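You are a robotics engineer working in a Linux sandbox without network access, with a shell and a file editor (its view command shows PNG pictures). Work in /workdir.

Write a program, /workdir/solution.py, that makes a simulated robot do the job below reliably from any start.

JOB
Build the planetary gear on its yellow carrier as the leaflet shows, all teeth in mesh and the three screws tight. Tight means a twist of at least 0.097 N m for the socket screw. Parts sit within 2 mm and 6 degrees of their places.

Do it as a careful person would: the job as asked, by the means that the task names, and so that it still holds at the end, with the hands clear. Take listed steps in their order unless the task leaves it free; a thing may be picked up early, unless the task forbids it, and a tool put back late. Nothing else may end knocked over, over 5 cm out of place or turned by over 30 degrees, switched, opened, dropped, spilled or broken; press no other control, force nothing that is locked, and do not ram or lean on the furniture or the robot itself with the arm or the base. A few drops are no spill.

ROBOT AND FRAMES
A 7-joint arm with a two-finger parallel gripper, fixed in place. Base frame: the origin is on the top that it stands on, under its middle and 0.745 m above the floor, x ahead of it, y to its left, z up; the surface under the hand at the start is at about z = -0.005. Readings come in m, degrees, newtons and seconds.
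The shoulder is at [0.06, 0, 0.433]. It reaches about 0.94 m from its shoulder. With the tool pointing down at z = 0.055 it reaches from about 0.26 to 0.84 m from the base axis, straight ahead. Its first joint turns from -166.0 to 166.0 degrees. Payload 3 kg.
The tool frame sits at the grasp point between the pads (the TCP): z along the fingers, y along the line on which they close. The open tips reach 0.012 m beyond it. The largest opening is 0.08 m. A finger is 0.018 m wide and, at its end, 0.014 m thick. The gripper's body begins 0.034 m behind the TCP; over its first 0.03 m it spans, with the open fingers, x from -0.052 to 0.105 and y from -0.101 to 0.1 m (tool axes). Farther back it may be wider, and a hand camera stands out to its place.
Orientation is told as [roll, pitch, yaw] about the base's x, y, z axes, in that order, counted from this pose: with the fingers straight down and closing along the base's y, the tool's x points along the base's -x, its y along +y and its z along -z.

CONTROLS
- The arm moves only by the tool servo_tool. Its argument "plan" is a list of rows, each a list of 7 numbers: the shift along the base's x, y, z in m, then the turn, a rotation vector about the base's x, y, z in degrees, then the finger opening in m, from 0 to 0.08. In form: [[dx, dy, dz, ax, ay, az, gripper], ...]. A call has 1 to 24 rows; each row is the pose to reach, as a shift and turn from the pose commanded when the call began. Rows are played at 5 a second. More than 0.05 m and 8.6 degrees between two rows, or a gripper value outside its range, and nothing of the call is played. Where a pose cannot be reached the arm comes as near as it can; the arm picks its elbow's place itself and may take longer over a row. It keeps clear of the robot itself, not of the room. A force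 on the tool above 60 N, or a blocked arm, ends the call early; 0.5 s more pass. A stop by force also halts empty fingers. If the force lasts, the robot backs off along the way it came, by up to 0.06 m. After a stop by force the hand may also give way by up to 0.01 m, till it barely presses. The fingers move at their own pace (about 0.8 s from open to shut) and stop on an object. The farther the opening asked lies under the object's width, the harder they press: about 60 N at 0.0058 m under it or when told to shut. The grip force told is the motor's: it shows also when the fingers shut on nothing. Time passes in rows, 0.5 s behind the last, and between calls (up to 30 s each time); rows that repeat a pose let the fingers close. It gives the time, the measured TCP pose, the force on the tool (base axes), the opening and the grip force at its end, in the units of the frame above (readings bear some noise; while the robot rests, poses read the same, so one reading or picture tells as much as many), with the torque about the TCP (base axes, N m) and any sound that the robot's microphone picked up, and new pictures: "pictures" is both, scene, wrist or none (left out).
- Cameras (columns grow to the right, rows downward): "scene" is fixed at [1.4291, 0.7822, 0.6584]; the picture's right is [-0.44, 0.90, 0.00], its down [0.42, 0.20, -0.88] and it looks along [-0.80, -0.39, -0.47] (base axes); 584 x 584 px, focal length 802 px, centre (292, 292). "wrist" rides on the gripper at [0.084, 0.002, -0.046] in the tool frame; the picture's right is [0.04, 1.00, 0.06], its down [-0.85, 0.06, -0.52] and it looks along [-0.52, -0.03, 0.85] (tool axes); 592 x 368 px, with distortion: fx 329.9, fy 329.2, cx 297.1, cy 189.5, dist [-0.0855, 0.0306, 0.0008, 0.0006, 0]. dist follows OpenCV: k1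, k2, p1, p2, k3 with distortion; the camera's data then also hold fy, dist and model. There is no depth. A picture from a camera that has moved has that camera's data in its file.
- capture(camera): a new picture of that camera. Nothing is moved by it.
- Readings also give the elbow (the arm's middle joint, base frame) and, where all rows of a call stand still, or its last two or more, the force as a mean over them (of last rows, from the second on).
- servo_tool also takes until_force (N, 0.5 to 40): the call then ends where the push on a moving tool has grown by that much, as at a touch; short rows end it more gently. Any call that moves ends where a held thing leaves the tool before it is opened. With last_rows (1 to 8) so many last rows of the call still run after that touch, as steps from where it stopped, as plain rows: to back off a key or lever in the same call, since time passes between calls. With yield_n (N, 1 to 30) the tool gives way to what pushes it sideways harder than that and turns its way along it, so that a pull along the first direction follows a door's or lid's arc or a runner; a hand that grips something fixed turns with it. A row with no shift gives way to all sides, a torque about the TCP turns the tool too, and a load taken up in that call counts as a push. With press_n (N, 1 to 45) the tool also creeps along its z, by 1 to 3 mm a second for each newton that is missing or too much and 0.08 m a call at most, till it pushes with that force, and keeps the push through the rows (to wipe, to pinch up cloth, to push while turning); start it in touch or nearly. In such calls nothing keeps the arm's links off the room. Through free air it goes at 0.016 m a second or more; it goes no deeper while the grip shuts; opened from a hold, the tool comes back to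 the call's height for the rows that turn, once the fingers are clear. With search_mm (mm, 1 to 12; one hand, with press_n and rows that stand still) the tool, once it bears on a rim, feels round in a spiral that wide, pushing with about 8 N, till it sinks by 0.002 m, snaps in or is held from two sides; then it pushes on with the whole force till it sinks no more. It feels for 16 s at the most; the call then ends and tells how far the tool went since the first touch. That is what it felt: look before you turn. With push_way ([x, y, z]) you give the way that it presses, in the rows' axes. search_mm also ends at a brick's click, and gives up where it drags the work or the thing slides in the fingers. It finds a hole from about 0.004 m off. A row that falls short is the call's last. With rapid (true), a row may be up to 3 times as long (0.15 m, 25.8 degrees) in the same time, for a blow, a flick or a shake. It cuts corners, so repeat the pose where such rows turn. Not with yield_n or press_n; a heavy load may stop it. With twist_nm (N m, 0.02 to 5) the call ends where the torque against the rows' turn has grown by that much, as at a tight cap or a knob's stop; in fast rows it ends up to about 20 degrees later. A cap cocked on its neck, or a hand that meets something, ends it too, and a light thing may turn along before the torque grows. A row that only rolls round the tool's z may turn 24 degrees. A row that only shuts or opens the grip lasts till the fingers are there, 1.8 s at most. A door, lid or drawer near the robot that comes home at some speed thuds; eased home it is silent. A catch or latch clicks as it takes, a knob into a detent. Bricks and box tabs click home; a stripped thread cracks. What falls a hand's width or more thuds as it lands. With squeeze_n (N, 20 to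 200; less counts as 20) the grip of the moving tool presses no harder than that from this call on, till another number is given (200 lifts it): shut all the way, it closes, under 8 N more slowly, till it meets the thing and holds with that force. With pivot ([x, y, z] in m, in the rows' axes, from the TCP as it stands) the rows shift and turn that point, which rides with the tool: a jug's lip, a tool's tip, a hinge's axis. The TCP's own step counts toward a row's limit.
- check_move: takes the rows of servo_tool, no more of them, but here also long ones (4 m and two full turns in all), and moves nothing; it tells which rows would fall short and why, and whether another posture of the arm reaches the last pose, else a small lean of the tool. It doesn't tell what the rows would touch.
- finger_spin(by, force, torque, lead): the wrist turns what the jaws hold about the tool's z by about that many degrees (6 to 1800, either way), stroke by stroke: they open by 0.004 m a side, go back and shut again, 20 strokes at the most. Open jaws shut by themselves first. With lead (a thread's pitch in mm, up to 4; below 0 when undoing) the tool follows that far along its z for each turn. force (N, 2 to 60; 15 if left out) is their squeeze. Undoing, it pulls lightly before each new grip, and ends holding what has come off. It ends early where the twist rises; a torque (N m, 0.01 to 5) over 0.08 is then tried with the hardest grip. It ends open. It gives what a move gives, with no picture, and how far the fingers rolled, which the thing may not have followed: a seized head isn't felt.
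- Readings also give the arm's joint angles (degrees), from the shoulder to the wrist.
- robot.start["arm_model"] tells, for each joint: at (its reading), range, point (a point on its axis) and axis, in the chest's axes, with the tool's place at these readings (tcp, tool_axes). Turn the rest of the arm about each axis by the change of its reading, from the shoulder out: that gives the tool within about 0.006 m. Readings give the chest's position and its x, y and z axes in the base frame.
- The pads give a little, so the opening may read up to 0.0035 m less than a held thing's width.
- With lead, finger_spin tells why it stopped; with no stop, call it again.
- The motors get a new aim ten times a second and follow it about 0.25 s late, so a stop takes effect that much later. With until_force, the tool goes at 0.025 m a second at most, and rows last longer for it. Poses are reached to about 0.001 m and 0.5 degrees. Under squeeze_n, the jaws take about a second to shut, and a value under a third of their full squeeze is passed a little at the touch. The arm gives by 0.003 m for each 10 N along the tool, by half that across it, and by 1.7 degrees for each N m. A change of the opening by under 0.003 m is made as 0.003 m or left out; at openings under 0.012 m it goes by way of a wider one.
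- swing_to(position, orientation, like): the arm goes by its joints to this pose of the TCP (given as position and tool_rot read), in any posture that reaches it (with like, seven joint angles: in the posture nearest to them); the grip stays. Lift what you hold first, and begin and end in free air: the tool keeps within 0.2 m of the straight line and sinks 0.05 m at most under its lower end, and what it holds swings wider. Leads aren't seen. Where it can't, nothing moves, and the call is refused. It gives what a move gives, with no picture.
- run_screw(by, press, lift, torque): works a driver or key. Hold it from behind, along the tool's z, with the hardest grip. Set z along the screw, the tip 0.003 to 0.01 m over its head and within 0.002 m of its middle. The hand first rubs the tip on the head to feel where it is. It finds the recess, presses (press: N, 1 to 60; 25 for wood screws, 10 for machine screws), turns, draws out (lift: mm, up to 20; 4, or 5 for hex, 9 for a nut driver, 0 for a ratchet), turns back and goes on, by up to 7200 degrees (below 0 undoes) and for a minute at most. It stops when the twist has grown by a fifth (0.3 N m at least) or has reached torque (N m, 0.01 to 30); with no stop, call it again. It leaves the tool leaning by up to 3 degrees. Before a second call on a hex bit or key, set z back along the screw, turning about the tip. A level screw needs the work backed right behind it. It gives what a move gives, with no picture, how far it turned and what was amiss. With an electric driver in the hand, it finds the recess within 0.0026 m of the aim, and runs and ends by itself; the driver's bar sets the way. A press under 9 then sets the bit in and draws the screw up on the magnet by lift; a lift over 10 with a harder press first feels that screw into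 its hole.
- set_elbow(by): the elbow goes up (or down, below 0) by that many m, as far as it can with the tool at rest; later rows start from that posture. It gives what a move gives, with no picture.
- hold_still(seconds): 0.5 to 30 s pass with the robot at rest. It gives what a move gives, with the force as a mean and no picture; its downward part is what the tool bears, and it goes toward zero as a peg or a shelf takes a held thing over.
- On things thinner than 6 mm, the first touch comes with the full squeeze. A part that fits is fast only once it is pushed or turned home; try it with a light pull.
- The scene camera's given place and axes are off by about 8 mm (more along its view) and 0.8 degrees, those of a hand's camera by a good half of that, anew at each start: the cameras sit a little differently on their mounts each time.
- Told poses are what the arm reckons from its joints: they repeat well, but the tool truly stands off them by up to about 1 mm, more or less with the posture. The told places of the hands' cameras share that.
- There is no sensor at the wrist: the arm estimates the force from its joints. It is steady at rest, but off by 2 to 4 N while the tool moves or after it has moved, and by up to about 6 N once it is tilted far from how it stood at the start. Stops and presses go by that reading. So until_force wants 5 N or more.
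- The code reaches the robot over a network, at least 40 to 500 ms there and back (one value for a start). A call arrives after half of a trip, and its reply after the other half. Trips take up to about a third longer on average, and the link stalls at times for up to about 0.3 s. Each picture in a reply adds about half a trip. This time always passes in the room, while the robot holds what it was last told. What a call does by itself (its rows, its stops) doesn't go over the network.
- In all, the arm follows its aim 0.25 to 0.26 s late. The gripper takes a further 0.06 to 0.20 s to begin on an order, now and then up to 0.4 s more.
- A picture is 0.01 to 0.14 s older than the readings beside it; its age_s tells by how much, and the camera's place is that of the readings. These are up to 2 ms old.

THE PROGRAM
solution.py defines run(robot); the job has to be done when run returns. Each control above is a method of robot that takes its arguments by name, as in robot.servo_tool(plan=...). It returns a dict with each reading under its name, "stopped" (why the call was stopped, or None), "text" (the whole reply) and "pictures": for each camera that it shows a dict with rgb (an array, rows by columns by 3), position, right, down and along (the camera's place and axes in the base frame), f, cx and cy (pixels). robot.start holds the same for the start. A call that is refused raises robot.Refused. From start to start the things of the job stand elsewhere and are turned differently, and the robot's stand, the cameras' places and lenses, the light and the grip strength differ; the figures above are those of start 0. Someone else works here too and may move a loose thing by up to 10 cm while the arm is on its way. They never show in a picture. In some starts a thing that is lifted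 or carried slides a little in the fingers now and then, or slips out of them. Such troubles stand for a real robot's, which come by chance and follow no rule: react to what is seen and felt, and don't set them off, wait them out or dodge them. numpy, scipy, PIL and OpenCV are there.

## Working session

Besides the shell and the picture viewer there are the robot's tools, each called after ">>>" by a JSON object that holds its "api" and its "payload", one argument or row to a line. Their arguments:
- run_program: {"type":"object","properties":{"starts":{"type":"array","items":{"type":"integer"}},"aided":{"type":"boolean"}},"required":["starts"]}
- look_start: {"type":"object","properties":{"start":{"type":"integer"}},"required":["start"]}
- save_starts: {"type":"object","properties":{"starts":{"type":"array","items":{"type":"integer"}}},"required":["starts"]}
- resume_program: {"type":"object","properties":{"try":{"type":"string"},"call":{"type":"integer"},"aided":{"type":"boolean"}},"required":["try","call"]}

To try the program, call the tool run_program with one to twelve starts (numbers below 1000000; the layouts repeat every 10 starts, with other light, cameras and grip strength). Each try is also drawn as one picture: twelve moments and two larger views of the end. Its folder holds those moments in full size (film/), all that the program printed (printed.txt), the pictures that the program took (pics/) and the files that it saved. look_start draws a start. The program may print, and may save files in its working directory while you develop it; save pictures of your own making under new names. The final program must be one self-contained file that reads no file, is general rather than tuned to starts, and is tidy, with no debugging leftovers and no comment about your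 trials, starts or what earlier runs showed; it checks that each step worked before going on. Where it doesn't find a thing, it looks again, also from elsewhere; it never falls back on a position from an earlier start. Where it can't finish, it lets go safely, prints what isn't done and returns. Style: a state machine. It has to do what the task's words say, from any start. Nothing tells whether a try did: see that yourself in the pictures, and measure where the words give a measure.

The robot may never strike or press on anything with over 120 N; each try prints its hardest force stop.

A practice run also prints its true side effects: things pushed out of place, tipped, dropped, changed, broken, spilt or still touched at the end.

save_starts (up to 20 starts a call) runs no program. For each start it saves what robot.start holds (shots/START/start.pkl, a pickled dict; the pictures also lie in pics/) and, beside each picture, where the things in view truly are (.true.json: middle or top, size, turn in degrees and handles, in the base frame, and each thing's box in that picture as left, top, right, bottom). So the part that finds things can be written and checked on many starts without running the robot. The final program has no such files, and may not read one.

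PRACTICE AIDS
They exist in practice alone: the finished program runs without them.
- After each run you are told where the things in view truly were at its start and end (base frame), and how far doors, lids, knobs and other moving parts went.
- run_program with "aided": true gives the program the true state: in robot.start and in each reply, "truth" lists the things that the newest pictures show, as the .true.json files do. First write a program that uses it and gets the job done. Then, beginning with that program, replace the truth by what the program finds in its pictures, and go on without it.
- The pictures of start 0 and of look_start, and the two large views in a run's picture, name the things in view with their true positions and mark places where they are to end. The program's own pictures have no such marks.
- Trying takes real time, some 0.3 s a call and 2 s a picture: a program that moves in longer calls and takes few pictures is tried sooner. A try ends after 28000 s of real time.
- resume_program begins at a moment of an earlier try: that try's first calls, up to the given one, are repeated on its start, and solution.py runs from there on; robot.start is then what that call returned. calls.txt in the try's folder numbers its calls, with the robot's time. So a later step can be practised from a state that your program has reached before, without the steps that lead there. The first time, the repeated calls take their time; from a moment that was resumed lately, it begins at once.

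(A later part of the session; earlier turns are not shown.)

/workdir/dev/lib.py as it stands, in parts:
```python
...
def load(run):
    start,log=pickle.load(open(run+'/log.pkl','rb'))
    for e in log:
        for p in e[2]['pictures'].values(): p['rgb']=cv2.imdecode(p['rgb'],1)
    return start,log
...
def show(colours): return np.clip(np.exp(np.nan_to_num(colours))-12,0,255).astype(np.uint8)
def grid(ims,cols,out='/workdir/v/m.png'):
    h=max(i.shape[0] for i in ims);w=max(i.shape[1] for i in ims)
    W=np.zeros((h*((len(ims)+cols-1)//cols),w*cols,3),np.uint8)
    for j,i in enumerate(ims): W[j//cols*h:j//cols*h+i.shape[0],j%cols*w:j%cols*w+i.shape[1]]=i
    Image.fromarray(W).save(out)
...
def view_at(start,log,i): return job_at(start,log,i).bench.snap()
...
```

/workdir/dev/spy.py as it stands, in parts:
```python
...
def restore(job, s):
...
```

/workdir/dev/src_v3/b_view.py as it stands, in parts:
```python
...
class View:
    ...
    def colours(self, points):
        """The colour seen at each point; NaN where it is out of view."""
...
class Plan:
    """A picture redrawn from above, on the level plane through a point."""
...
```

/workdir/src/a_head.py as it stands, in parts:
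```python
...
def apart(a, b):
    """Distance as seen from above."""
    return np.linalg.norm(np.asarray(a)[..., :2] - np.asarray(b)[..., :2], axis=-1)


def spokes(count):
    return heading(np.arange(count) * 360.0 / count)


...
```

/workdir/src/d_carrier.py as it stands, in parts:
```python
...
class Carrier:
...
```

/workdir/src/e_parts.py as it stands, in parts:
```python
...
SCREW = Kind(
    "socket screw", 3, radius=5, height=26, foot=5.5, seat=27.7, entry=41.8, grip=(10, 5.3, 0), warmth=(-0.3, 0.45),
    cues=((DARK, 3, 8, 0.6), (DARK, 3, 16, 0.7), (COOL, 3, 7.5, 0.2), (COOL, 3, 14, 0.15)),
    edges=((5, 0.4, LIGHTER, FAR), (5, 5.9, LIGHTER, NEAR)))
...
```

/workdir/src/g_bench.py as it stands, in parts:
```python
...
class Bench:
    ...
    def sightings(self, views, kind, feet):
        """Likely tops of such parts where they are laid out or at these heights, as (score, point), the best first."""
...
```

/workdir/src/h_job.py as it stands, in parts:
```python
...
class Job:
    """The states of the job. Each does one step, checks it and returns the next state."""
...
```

```bash
cd /workdir && cat > dev/dr.py <<'EOF'
from lib import *
def NOTE(*a): pass
ims=[]; D={}
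for d in sorted(glob.glob('runs/051_*')):
    start,log=load(d); last=max(i for i,e in enumerate(log,1) if 'grasp' in e[3])
    I=[i for i,e in enumerate(log,1) if i>last and e[0]=='capture']; T={}
    for i in I:
        for t in log[i-1][2]['truth']: T[(t['name'],round(t['centre'][0],2),round(t['centre'][1],2))]=t
    views=[view_at(start,log,i) for i in I]; bench=Carrier(*log[I[0]-1][4]['carrier']).bench
    D[d[-2:]]=(views,list(T.values()),log[I[0]-1][4],start)
    o=[]
    for t in T.values():
        if t['name'][:6] in('socket','needle'):
            p=np.array(t['centre']); o.append(f"{t['name'][:3]} z{(p[2]-bench)*1000:.1f} {[round(x*1000) for x in t['size']]}")
            v=min((v for v in views if np.isfinite(v.colours(p+spokes(6)*.03)).all()),key=lambda v:np.linalg.norm(v.place-p),default=None)
            if v and t['name'][:6]=='socket': ims.append(show(Plan(v,p,0.06,0.0006).colours))
        elif 'block' in t['name'] or 'board' in t['name']: o.append(f"{t['name']} z{(t['centre'][2]-bench)*1000:.1f} {t['size']}") if d[-2:]=='20' else 0
    print(d[-2:],'; '.join(o))
print(t)
pickle.dump(D,open('dev/drops.pkl','wb'))
grid(ims,6)
EOF
python3 dev/dr.py
```

```text
20 nee z10.1 [19, 19, 21]; nee z9.1 [19, 19, 21]; nee z18.1 [19, 19, 21]
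21 nee z19.8 [19, 19, 21]; nee z19.8 [19, 19, 21]; nee z9.8 [19, 19, 21]
24 nee z18.3 [17, 17, 19]; nee z9.3 [17, 17, 19]; nee z18.3 [17, 17, 19]
26 nee z17.9 [17, 17, 19]; nee z17.9 [17, 17, 19]; nee z7.9 [17, 17, 19]
{'name': 'keeper plate', 'centre': [0.558, 0.316, 0.004], 'size': [0.078, 0.071, 0.021], 'yaw': 45.0, 'tilt': 0, 'foot_top_z': [-0.006, 0.015]}Traceback (most recent call last):
  File "/workdir/dev/dr.py", line 21, in <module>
    grid(ims,6)
    ~~~~^^^^^^^
  File "/workdir/dev/lib.py", line 15, in grid
    h=max(i.shape[0] for i in ims);w=max(i.shape[1] for i in ims)
ValueError: max() iterable argument is empty
```

View /workdir/v/m.png

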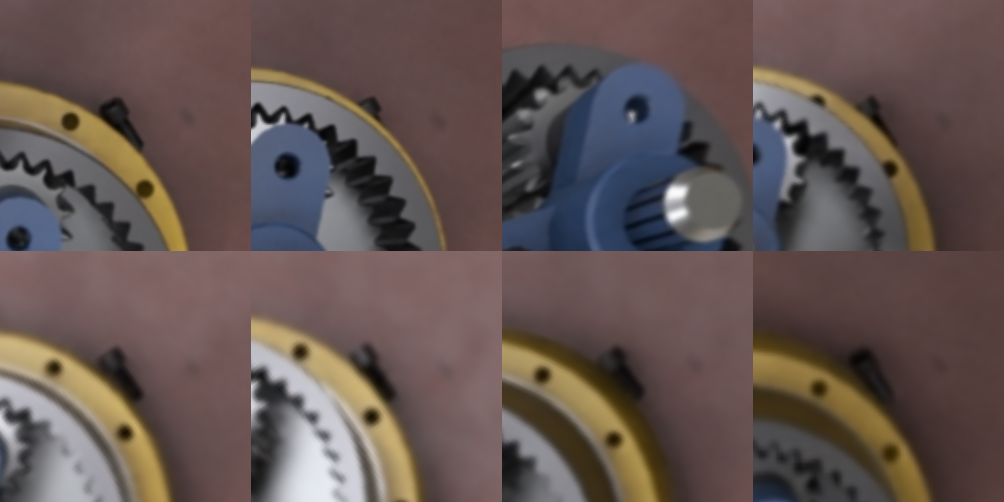

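```bash
cd /workdir && cat > dev/dr2.py <<'EOF'
from lib import *
D=pickle.load(open('dev/drops.pkl','rb')); ims=[]
for k,(views,T,s,start) in D.items():
    c=Carrier(*s['carrier']); print(k,[(t['name'][:3],t['tilt']) for t in T if t['tilt']>3])
    key=s['key'][0][0]; mid=(c.centre+key)/2; mid[2]=c.bench+.005; tot=0;w=0
    for v in views:
        p=Plan(v,mid,0.3,0.001); sight=v.place-p.points; ww=((sight[...,2]/(sight**2).sum(-1))**14*np.isfinite(p.colours[...,0]))[...,None]
        tot=tot+ww*np.nan_to_num(p.colours); w=w+ww
    ims.append(show(tot/(w+1e-9))); print(mid[:2]-.3)
grid(ims,2)
EOF
python3 dev/dr2.py
```

```text
20 [('thr', 159), ('nee', 180), ('nee', 90)]
[-0.0628 -0.0248]
21 []
[ 0.0988 -0.821 ]
24 [('nee', 180)]
[0.2225 0.1663]
26 [('nee', 90), ('spa', 180)]
[ 0.3241 -0.0379]
```

View /workdir/v/m.png

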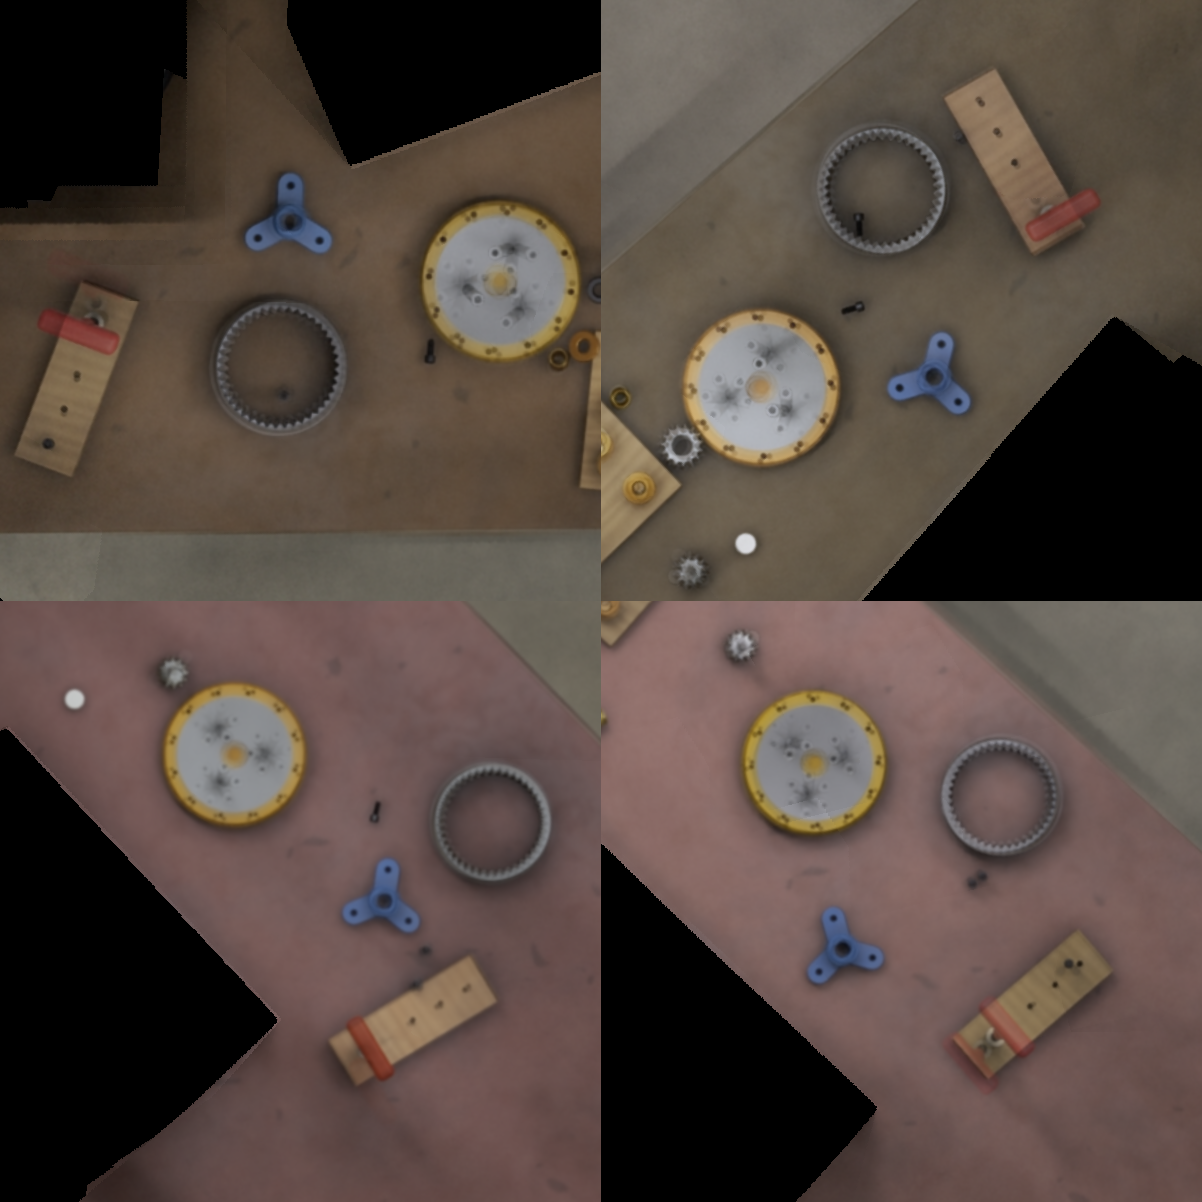

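```bash
cd /workdir && cat > dev/dr3.py <<'EOF'
from lib import *
D=pickle.load(open('dev/drops.pkl','rb')); ims=[]
for k,p in (('20',[0.631,0.24,0.005]),('26',[0.318,0.08,0.002]),('26',[0.5,0.192,0.0])):
    views=D[k][0]; p=np.array(p)
    for v in sorted((v for v in views if np.isfinite(v.colours(p+spokes(6)*.02)).all()),key=lambda v:np.linalg.norm(v.place-p))[:5]:
        ims.append(show(Plan(v,p,0.03,0.0004).colours))
grid(ims,5)
EOF
python3 dev/dr3.py
```

```text
(no output)
```

View /workdir/v/m.png

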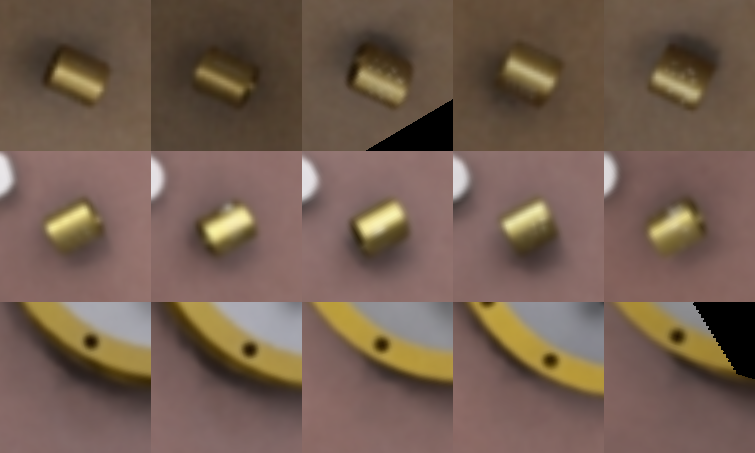

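```bash
cd /workdir && cat > dev/dr4.py <<'EOF'
from lib import *
def NOTE(*a): pass
D=pickle.load(open('dev/drops.pkl','rb')); ims=[]
for k,(views,T,s,start) in D.items():
    class R: Refused=Exception
    R.start=start; j=Job(R()); restore(j,s); b=j.bench
    f=b.sightings(views,SCREW,(0,9,22)); out=[]
    for sc,p in f:
        if all(apart(p,q)>.012 for _,q in out): out.append((sc,p))
    print(k,[(round(float(sc),2),round((p[2]-b.carrier.bench)*1000)) for sc,p in out[:4]])
    for sc,p in (out+[out[-1]]*4)[:4]:
        vs=[v for v in views if np.isfinite(v.colours(p+spokes(6)*.02)).all()]
        v=min(vs,key=lambda v:abs(apart(v.place,p)-.25),default=views[0]); ims.append(show(Plan(v,p,0.036,0.0005).colours))
grid(ims,8)
EOF
python3 dev/dr4.py
```

```text
20 [(0.88, 33), (0.23, 27), (0.22, 27), (0.2, 27)]
21 [(0.18, 27)]
24 [(0.27, 24), (0.23, 24), (0.21, 24), (0.2, 24)]
26 [(0.87, 30), (0.23, 24)]
```

View /workdir/v/m.png

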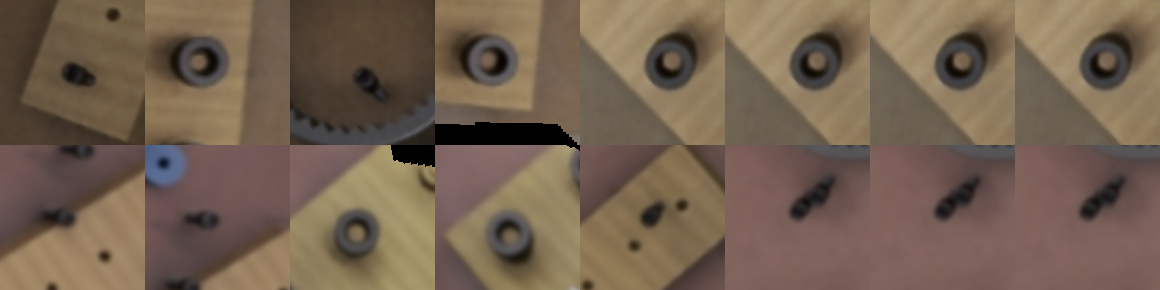

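```bash
cd /workdir && wc -l src/* && cat build.sh && cat src/a_head.py src/b_view.py src/c_space.py
```

```text
  114 src/a_head.py
  136 src/b_view.py
  189 src/c_space.py
  140 src/d_carrier.py
  215 src/e_parts.py
   61 src/e_tleaf.py
  136 src/f_arm.py
  239 src/g_bench.py
  529 src/h_job.py
 1759 total
#!/bin/bash
# build.sh dev [extra files] | final
cd /workdir
if [ "$1" = final ]; then cat src/*.py | grep -v '^ *NOTE(\|^ *TRUE(' > solution.py
else shift; cat src/*.py "$@" dev/spy.py > solution.py; fi
python3 -c "import ast;ast.parse(open('solution.py').read())"; wc -l solution.py
"""Builds the planetary stage on its yellow carrier, in the order of the leaflet.

A pose is [x, y, z, yaw, pitch, roll] in metres and degrees in the base frame. Sizes of the
kit are nominal; they are multiplied by the scale that is measured on the carrier.
"""
from dataclasses import dataclass, field, replace
from itertools import product

import cv2
import numpy as np
from scipy import ndimage
from scipy.optimize import least_squares
from scipy.spatial.transform import Rotation

MM = 0.001
UP = np.array([0.0, 0.0, 1.0])
BATCH = 8000  # points that are worked on at once

# The robot.
SHOULDER = np.array([0.06, 0.0])
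TOOL_DOWN = np.diag([-1.0, 1.0, -1.0])
TIP = 12 * MM
PAD_HALF = 8.5 * MM
WIDE_OPEN = 80 * MM
GIVE = 0.3 * MM  # along the tool, for each newton
FIRM_PUSH = 38
BODY_GAP = 13 * MM  # the robot may refuse to bring its hand nearer to itself
SURVEY_HEIGHT = 0.32  # the hand is clear of all that stands on the bench
SWING_HEIGHT = 0.36
BENCH_GUESS = -5 * MM

# The carrier; heights count from its face.
CARRIER_HEIGHT = 20 * MM
CARRIER_RADIUS = 76.5 * MM
BOLT_CIRCLE = 70 * MM
BOLT_HOLE = 3.1 * MM
PIN_CIRCLE = 34 * MM
PIN_RADIUS = 6 * MM
PIN_HEIGHT = 36 * MM

# What else stands on the bench.
LEAFLET_SIZE = np.array([0.40, 0.30, 0.14])
LEAFLET_SLOPE = 60.5
KEY_OFFSET, KEY_HEIGHT, KEY_HANDLE = 92, 110, (9, 30, 9)  # mm, from the middle screw
TALLEST_PART = 70 * MM

# Screwing; angles in degrees, twists in N m.
SCREW_HEAD = 6 * MM
SCREW_LEAD = 1 * MM
STROKE = 56
HARD_STROKE = 28
TIGHT = 0.11


class Trouble(Exception):
    """A step did not work."""


def heading(degrees):
    """Level unit vectors at these angles."""
    angle = np.radians(degrees)
    return np.stack([np.cos(angle), np.sin(angle), np.zeros_like(angle)], axis=-1)


def bearing(vector):
    return np.degrees(np.arctan2(vector[..., 1], vector[..., 0]))


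def wrap(degrees, period=360.0):
    return (degrees + period / 2) % period - period / 2


def apart(a, b):
    """Distance as seen from above."""
    return np.linalg.norm(np.asarray(a)[..., :2] - np.asarray(b)[..., :2], axis=-1)


def spokes(count):
    return heading(np.arange(count) * 360.0 / count)


def attitude(pose):
    return Rotation.from_euler("xyz", np.asarray(pose)[..., :2:-1], degrees=True)


def tool_axes(pose):
    """The tool's x, y and z as columns."""
    return attitude(pose).as_matrix() @ TOOL_DOWN


def shifted(pose, shift):
    moved = np.array(pose, dtype=float)
    moved[..., :3] += shift
    return moved


def at_height(pose, height):
    return shifted(pose, UP * (height - pose[2]))


def backed_off(poses, distance):
    return shifted(poses, -tool_axes(poses)[..., 2] * distance)


def swung(points, angles, axis):
    """Points turned about an upright axis."""
    return axis + Rotation.from_rotvec(np.multiply.outer(angles, UP), degrees=True).apply(points - axis)


def turned(pose, angles, axis=None):
    """The pose turned by each of the angles about an upright axis, or about its own."""
    poses = pose + np.outer(angles, [0, 0, 0, 1, 0, 0])
    poses[:, :3] = swung(pose[:3], angles, pose[:3] if axis is None else axis)
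    return poses


# ---------------------------------------------------------------------------- pictures

class View:
    """A picture with its camera. Colours are logarithmic, so that light only adds to them."""

    def __init__(self, picture):
        self.told_place = np.array(picture["position"], dtype=float)
        axes = np.array([picture["right"], picture["down"], picture["along"]]).T
        self.told_axes = Rotation.from_matrix(axes).as_matrix()
        self.place, self.axes = self.told_place, self.told_axes
        self.focal = np.array([picture["f"], picture.get("fy", picture["f"])])
        self.middle = np.array([picture["cx"], picture["cy"]]) - 0.5
        self.dist = np.array(picture.get("dist", np.zeros(5)), dtype=float)
        smooth = cv2.GaussianBlur(np.asarray(picture["rgb"], dtype=np.float32), (0, 0), 0.6)
        self.image = np.log(smooth + 12)
        self.cast = np.zeros(3, dtype=np.float32)

    def remount(self, mount):
        """Corrects the told camera by a shift and a turn in its own axes."""
        self.place = self.told_place + self.told_axes @ mount[:3]
        self.axes = self.told_axes @ Rotation.from_rotvec(mount[3:]).as_matrix()

    def blank(self, corners):
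        """Takes out the pixels that a convex body hides."""
        pixels = self.pixels(corners, limit=9.0)
        pixels = pixels[pixels[:, 0] > -9000]
        if len(pixels) > 2:
            mask = np.zeros(self.image.shape[:2], np.uint8)
            cv2.fillConvexPoly(mask, cv2.convexHull(pixels.astype(np.int32)), 1)
            self.image[mask > 0] = np.nan

    def _distort(self, x, y):
        k1, k2, p1, p2, k3 = self.dist
        r2 = x * x + y * y
        gain = 1 + r2 * (k1 + r2 * (k2 + r2 * k3)) + 2 * (p1 * y + p2 * x)
        return x * gain + p2 * r2, y * gain + p1 * r2

    def pixels(self, points, limit=2.5):
        """Where rows of points show in the picture; far outside it for those beyond the lens's model."""
        local = self.axes.T @ points.T - (self.place @ self.axes)[:, None]
        x, y = local[:2] / np.maximum(local[2], 1e-4)
        pixels = self._distort(x, y) * self.focal[:, None] + self.middle[:, None]
        return np.column_stack(np.where(x * x + y * y > limit, -1e4, pixels))

    def to_height(self, points, height):
        """Slides points along their lines of sight to another height."""
        sight = points - self.place
        return self.place + sight * (height - self.place[2]) / sight[..., 2:]

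    def colours(self, points):
        """The colour seen at each point; NaN where it is out of view."""
        flat = points.reshape(-1, 3)
        seen = np.empty(flat.shape, np.float32)
        for first in range(0, len(flat), BATCH):
            pixels = self.pixels(flat[first:first + BATCH]).astype(np.float32)[None]
            seen[first:first + BATCH] = cv2.remap(self.image, pixels, None, cv2.INTER_LINEAR, borderValue=(np.nan,) * 3)
        return (seen - self.cast).reshape(points.shape)

    def grain(self, point):
        """The size of a pixel at that point."""
        return np.linalg.norm(point - self.place) / self.focal[0]


class Plan:
    """A picture redrawn from above, on the level plane through a point."""

    def __init__(self, view, centre, reach, step):
        ticks = np.arange(-reach, reach + step / 2, step)
        self.points = np.stack(np.broadcast_arrays(centre[0] + ticks, centre[1] + ticks[:, None], centre[2]), axis=-1)
        self.colours = view.colours(self.points)
        self.step = step

    def around(self, layer, radius, count):
        """For every cell, the layer's values at so many places on a circle round it."""
        layer = np.ascontiguousarray(layer, dtype=np.float32)
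        flags = cv2.INTER_LINEAR | cv2.WARP_INVERSE_MAP
        return np.array([cv2.warpAffine(layer, np.array([[1, 0, x], [0, 1, y]]), layer.shape,
                                        flags=flags, borderValue=np.nan)
                         for x, y, _ in spokes(count) * radius / self.step])

    def peaks(self, score, least, spacing, most):
        """The best local maxima of a score, as (value, point)."""
        score = np.nan_to_num(score, nan=-9.0)
        tops = ndimage.maximum_filter(score, 2 * int(spacing / self.step) + 1)
        chosen = (score == tops) & (score > least)
        order = np.argsort(-score[chosen])[:most]
        return list(zip(score[chosen][order], self.points[chosen][order]))


def yellowness(colours):
    return np.minimum(colours[..., 0], colours[..., 1]) - colours[..., 2]


def mixed(change, mix):
    """A change of colour along a mix of red, green and blue, or the best of several; with no mix, its size."""
    return np.linalg.norm(change, axis=-1) if mix is None else (change @ np.atleast_2d(mix).T).max(axis=-1)


def share(contrast, enough):
    """How far a contrast is there all round (first axis), from 0 to 1."""
    return np.clip(np.nan_to_num(contrast) / enough, -0.5, 1).mean(axis=0)


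def trace_circle(view, centre, radius, slack, mix, count):
    """Edge points near a level circle. A mix of colours rises outward there."""
    step = min(view.grain(centre) / 3, slack / 4)
    offsets = np.arange(-slack, slack + step / 2, step)
    ways = spokes(count)
    profile = np.exp(view.colours(centre + ways[:, None] * (radius + offsets)[:, None]))
    slope = ndimage.gaussian_filter1d(profile, 1.5, axis=1, order=1, mode="nearest")
    slope = mixed(slope, mix)
    seen = np.isfinite(slope).all(axis=1)
    slope = np.nan_to_num(slope)
    best = slope.argmax(axis=1)
    inner = np.clip(best, 1, len(offsets) - 2)
    before, top, after = (slope[np.arange(count), inner + k] for k in (-1, 0, 1))
    fine = 0.5 * (after - before) / np.maximum(2 * top - before - after, 1e-6)
    good = seen & (best == inner) & (top * view.grain(centre) / step > 1.5)
    return (centre + ways * (radius + offsets[inner] + fine * step)[:, None])[good]


def fit_circle(points, centre, radius):
    """Middle, radius and scatter of the level circle through most of the points."""
    guess = np.array([centre[0], centre[1], radius])
    weight = np.ones(len(points))
    for _ in range(8):
        distance = apart(points, guess)
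        slopes = np.column_stack([(points[:, :2] - guess[:2]) / distance[:, None], np.ones(len(points))])
        miss = distance - guess[2]
        change = np.linalg.lstsq(slopes * weight[:, None], miss * weight, rcond=1e-3)[0]
        guess += change
        miss = np.abs(miss - slopes @ change)
        weight = 1 / np.hypot(1, miss / (1.5 * np.median(miss) + 0.03 * MM))
    return np.array([guess[0], guess[1], centre[2]]), guess[2], np.median(miss)


# ---------------------------------------------------------------------------- room to move

@dataclass
class Post:
    """An upright cylinder or tube that reaches down to the bench."""
    top: np.ndarray
    radius: float
    bore: float = -1.0

    def distance(self, points):
        out = np.hypot(points[..., 0] - self.top[0], points[..., 1] - self.top[1])
        side = np.maximum(out - self.radius, self.bore - out)
        over = points[..., 2] - self.top[2]
        return np.hypot(np.maximum(side, 0), np.maximum(over, 0)) + np.minimum(np.maximum(side, over), 0)


@dataclass
class Box:
    centre: np.ndarray
    half: tuple
    axes: np.ndarray = field(default_factory=lambda: np.eye(3))

    def distance(self, points):
        out = np.abs((points - self.centre) @ self.axes) - self.half
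        return np.linalg.norm(np.maximum(out, 0), axis=-1) + np.minimum(out.max(axis=-1), 0)

    def lattice(self):
        ticks = np.array(np.meshgrid(*[np.linspace(-1, 1, 11)] * 3)).reshape(3, -1).T
        return self.centre + ticks * self.half @ self.axes.T


ROBOT_BODY = [
    Box(np.array([-0.01, 0.045, 0.088]), (0.16, 0.175, 0.015)),
    Post(np.array([0.0, 0.0, 0.08]), 0.125),
    Post(np.array([*SHOULDER, 0.125]), 0.074),
    Post(np.array([*SHOULDER, 0.5]), 0.062),
    Box(np.array([*SHOULDER, 0.42]), (0.085, 0.085, 0.09)),
]


def prism(low, high, spacing):
    """Points on the skin of a body between two rectangles (x from, x to, y from, y to, z)."""
    low, high = np.array(low), np.array(high)
    sizes = (low[1] - low[0], low[3] - low[2], high[4] - low[4])
    u, v, w = np.meshgrid(*(np.linspace(0, 1, int(abs(size) / spacing) + 2) for size in sizes))
    skin = (u % 1 == 0) | (v % 1 == 0) | (w == 0)
    u, v, cut = u[skin], v[skin], low + w[skin][:, None] * (high - low)
    return np.column_stack([cut[:, 0] + u * (cut[:, 1] - cut[:, 0]),
                            cut[:, 2] + v * (cut[:, 3] - cut[:, 2]), cut[:, 4]]) * MM


def finger_points(opening, side, spare=0.0, spacing=4.5):
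    pad = opening / 2 / MM
    return prism((-9 - spare, 9 + spare, pad - spare, pad + 14 + spare, 12 + spare),
                 (-9.3 - spare, 9.3 + spare, pad - spare, pad + 28 + spare, -34), spacing) * (1, side, 1)


class Body:
    """The arm's kinematics and the hand's shape."""

    def __init__(self, start):
        model = start["arm_model"]
        chest, axes = np.array(start["chest position"]), np.array(start["chest axes"])
        self.rest = np.radians(model["at"])
        self.limits = np.radians(model["range"])
        self.joint_points = np.array(model["point"]) @ axes + chest
        self.joint_axes = np.array(model["axis"]) @ axes
        self.tcp = np.array(start["position"])
        self.tool = tool_axes(np.concatenate([self.tcp, start["tool_rot"][::-1]]))
        camera = View(start["pictures"]["wrist"])
        self.lens = (camera.place - self.tcp) @ self.tool
        self.lens_axes = self.tool.T @ camera.axes
        self.field = 0.95 * camera.middle / camera.focal
        housing = prism((-16, 16, -16, 16, 4), (-16, 16, -16, 16, -30), 8) @ self.lens_axes.T + self.lens
        self.hand = np.concatenate([
            prism((-21, 21, -102, 102, -34), (-32, 32, -103, 103, -110), 9),
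            prism((-52, -20, -18, 18, -46), (-52, -20, -18, 18, -90), 9),
            prism((-48, 48, -90, 60, -110), (-52, 52, -60, 60, -250), 25),
            np.linspace((0.03, 0, -0.095), housing.mean(axis=0), 8), housing])

    def forward(self, joints):
        """Joint points, joint axes, TCP and tool axes for rows of joint angles."""
        turn, shift = np.tile(np.eye(3), (len(joints), 1, 1)), np.zeros((len(joints), 3))
        points, axes = [], []
        for point, axis, angle in zip(self.joint_points, self.joint_axes, (joints - self.rest).T):
            points.append(turn @ point + shift)
            axes.append(turn @ axis)
            turn = turn @ Rotation.from_rotvec(angle[:, None] * axis).as_matrix()
            shift = points[-1] - turn @ point
        return np.stack(points, axis=1), np.stack(axes, axis=1), turn @ self.tcp + shift, turn @ self.tool

    def poses(self, joints):
        """The tool's poses for rows of joint angles in degrees."""
        _, _, tcp, tool = self.forward(np.radians(joints))
        return np.hstack([tcp, Rotation.from_matrix(tool @ TOOL_DOWN).as_euler("xyz", degrees=True)[:, ::-1]])

    def elbow_lean(self, joints):
        """How far the elbow stands beside the upright plane through shoulder and wrist."""
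        points = self.forward(np.radians([joints]))[0][0]
        return abs((points[3, :2] - SHOULDER) @ heading(bearing(points[5, :2] - SHOULDER) + 90)[:2])

    def solve(self, poses):
        """Joint angles (degrees) with the elbow up for rows of poses, and which of them are reached."""
        azimuth = bearing(poses[:, :2] - SHOULDER)
        joints = np.tile([0.0, 25, 0, 120, 0, 35, 0], (len(poses), 1))
        joints[:, 0], joints[:, 6] = azimuth, azimuth - poses[:, 3]
        joints, wanted = np.radians(joints), tool_axes(poses)
        low, high = self.limits[:, 0] + 0.03, self.limits[:, 1] - 0.03
        low[3] = np.radians(33)
        ease = np.array([1, 1, 0.5, 1, 1, 1, 1])
        for _ in range(25):
            points, axes, tcp, tool = self.forward(joints)
            twist = Rotation.from_matrix(wanted @ tool.transpose(0, 2, 1)).as_rotvec()
            miss = np.hstack([poses[:, :3] - tcp, 0.3 * twist])
            slopes = np.concatenate([np.cross(axes, tcp[:, None] - points), 0.3 * axes], axis=2) * ease[:, None]
            pull = np.linalg.solve(slopes.transpose(0, 2, 1) @ slopes + 2e-4 * np.eye(6), miss[..., None])
            change = (slopes @ pull)[..., 0] * ease
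            change /= np.maximum(1, np.abs(change).max(axis=1, keepdims=True) / 0.35)
            joints = np.clip(joints + change, low, high)
        return np.degrees(joints), np.linalg.norm(miss, axis=1) < 0.5 * MM

    def strain(self, poses, obstacles):
        """How awkward each pose is for the arm; infinite if it is out of reach or a link would touch."""
        joints, reached = self.solve(poses)
        points = self.forward(np.radians(joints))[0]
        forearm = np.linspace(points[:, 3], points[:, 5], 6, axis=1)
        for obstacle in obstacles:
            reached &= obstacle.distance(forearm).min(axis=1) > 0.055
        limits = np.degrees(self.limits)
        margin = np.minimum(joints - limits[:, 0], limits[:, 1] - joints)
        cost = (np.maximum(0, 1 - margin / 20) ** 2).sum(axis=1) + (joints[:, 2] / 60) ** 2
        cost += np.maximum(0, (55 - joints[:, 3]) / 20) ** 2 + (joints[:, 4] / 120) ** 2
        return np.where(reached, cost, np.inf)

    def clearance(self, poses, opening, obstacles, load=None, enough=0.03):
        """The least gap between the obstacles and the hand (with a load in tool axes) at each pose."""
        groups = [(finger_points(opening, 1), 0), (finger_points(opening, -1), 0), (self.hand, 2 * MM)]
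        if load is not None:
            groups.append((load, 0))
        axes = tool_axes(poses).transpose(0, 2, 1)
        gaps = np.full(len(poses), enough)
        for skin, spare in groups:
            for patch in np.array_split(skin, len(skin) // 150 + 1):
                middle = patch.mean(axis=0)
                size = np.linalg.norm(patch - middle, axis=1).max() + spare
                middles = middle @ axes + poses[:, :3]
                for obstacle in obstacles:
                    near = np.flatnonzero((obstacle.distance(middles) - size < gaps) & (gaps > -2 * MM))
                    if len(near):
                        points = patch @ axes[near] + poses[near, None, :3]
                        gaps[near] = np.minimum(gaps[near], obstacle.distance(points).min(axis=1) - spare)
        return gaps

    def sees(self, points, poses):
        """Whether all the points are in the picture, above the fingers, at each pose."""
        local = ((points - poses[:, None, :3]) @ tool_axes(poses) - self.lens) @ self.lens_axes
        place = local[..., :2] / local[..., 2:] / self.field
        return np.all((np.abs(place).max(axis=-1) < 1) & (place[..., 1] < 0.65), axis=1)

    def with_lens_at(self, place, poses):
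        """The poses shifted so that the hand's camera is at that place."""
        return shifted(poses, place - poses[..., :3] - tool_axes(poses) @ self.lens)

    def aimed_at(self, point, distance, poses):
        """The poses shifted so that the point lies in the middle of the picture."""
        return self.with_lens_at(point - tool_axes(poses) @ self.lens_axes[:, 2] * distance, poses)


def poses_at(point, yaws, pitches):
    """All these attitudes at one point, with the yaw in the range of the wrist."""
    middle = bearing(point[:2] - SHOULDER) + 45
    return np.array([[*point, middle + wrap(yaw - middle), pitch, 0.0] for pitch in pitches for yaw in yaws])


def line(start, goal):
    return np.linspace(start, goal, int(np.linalg.norm(goal[:3] - start[:3]) / 0.015) + 2)


def arc(start, goal, height):
    """Poses from one to another: up to a height, round the robot's column, and down."""
    ends = np.array([start, goal])
    count = int(max(apart(start, goal) / 0.015, np.abs(goal[3:] - start[3:]).max() / 8)) + 2
    level = np.linspace(start, goal, count)
    radii = np.linspace(*apart(ends, SHOULDER), count)
    level[:, :2] = SHOULDER + heading(np.linspace(*bearing(ends[:, :2] - SHOULDER), count))[:, :2] * radii[:, None]
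    level[:, 2] = np.maximum(level[:, 2], height)
    return np.vstack([line(start, level[0]), level[1:], line(level[-1], goal)])
```

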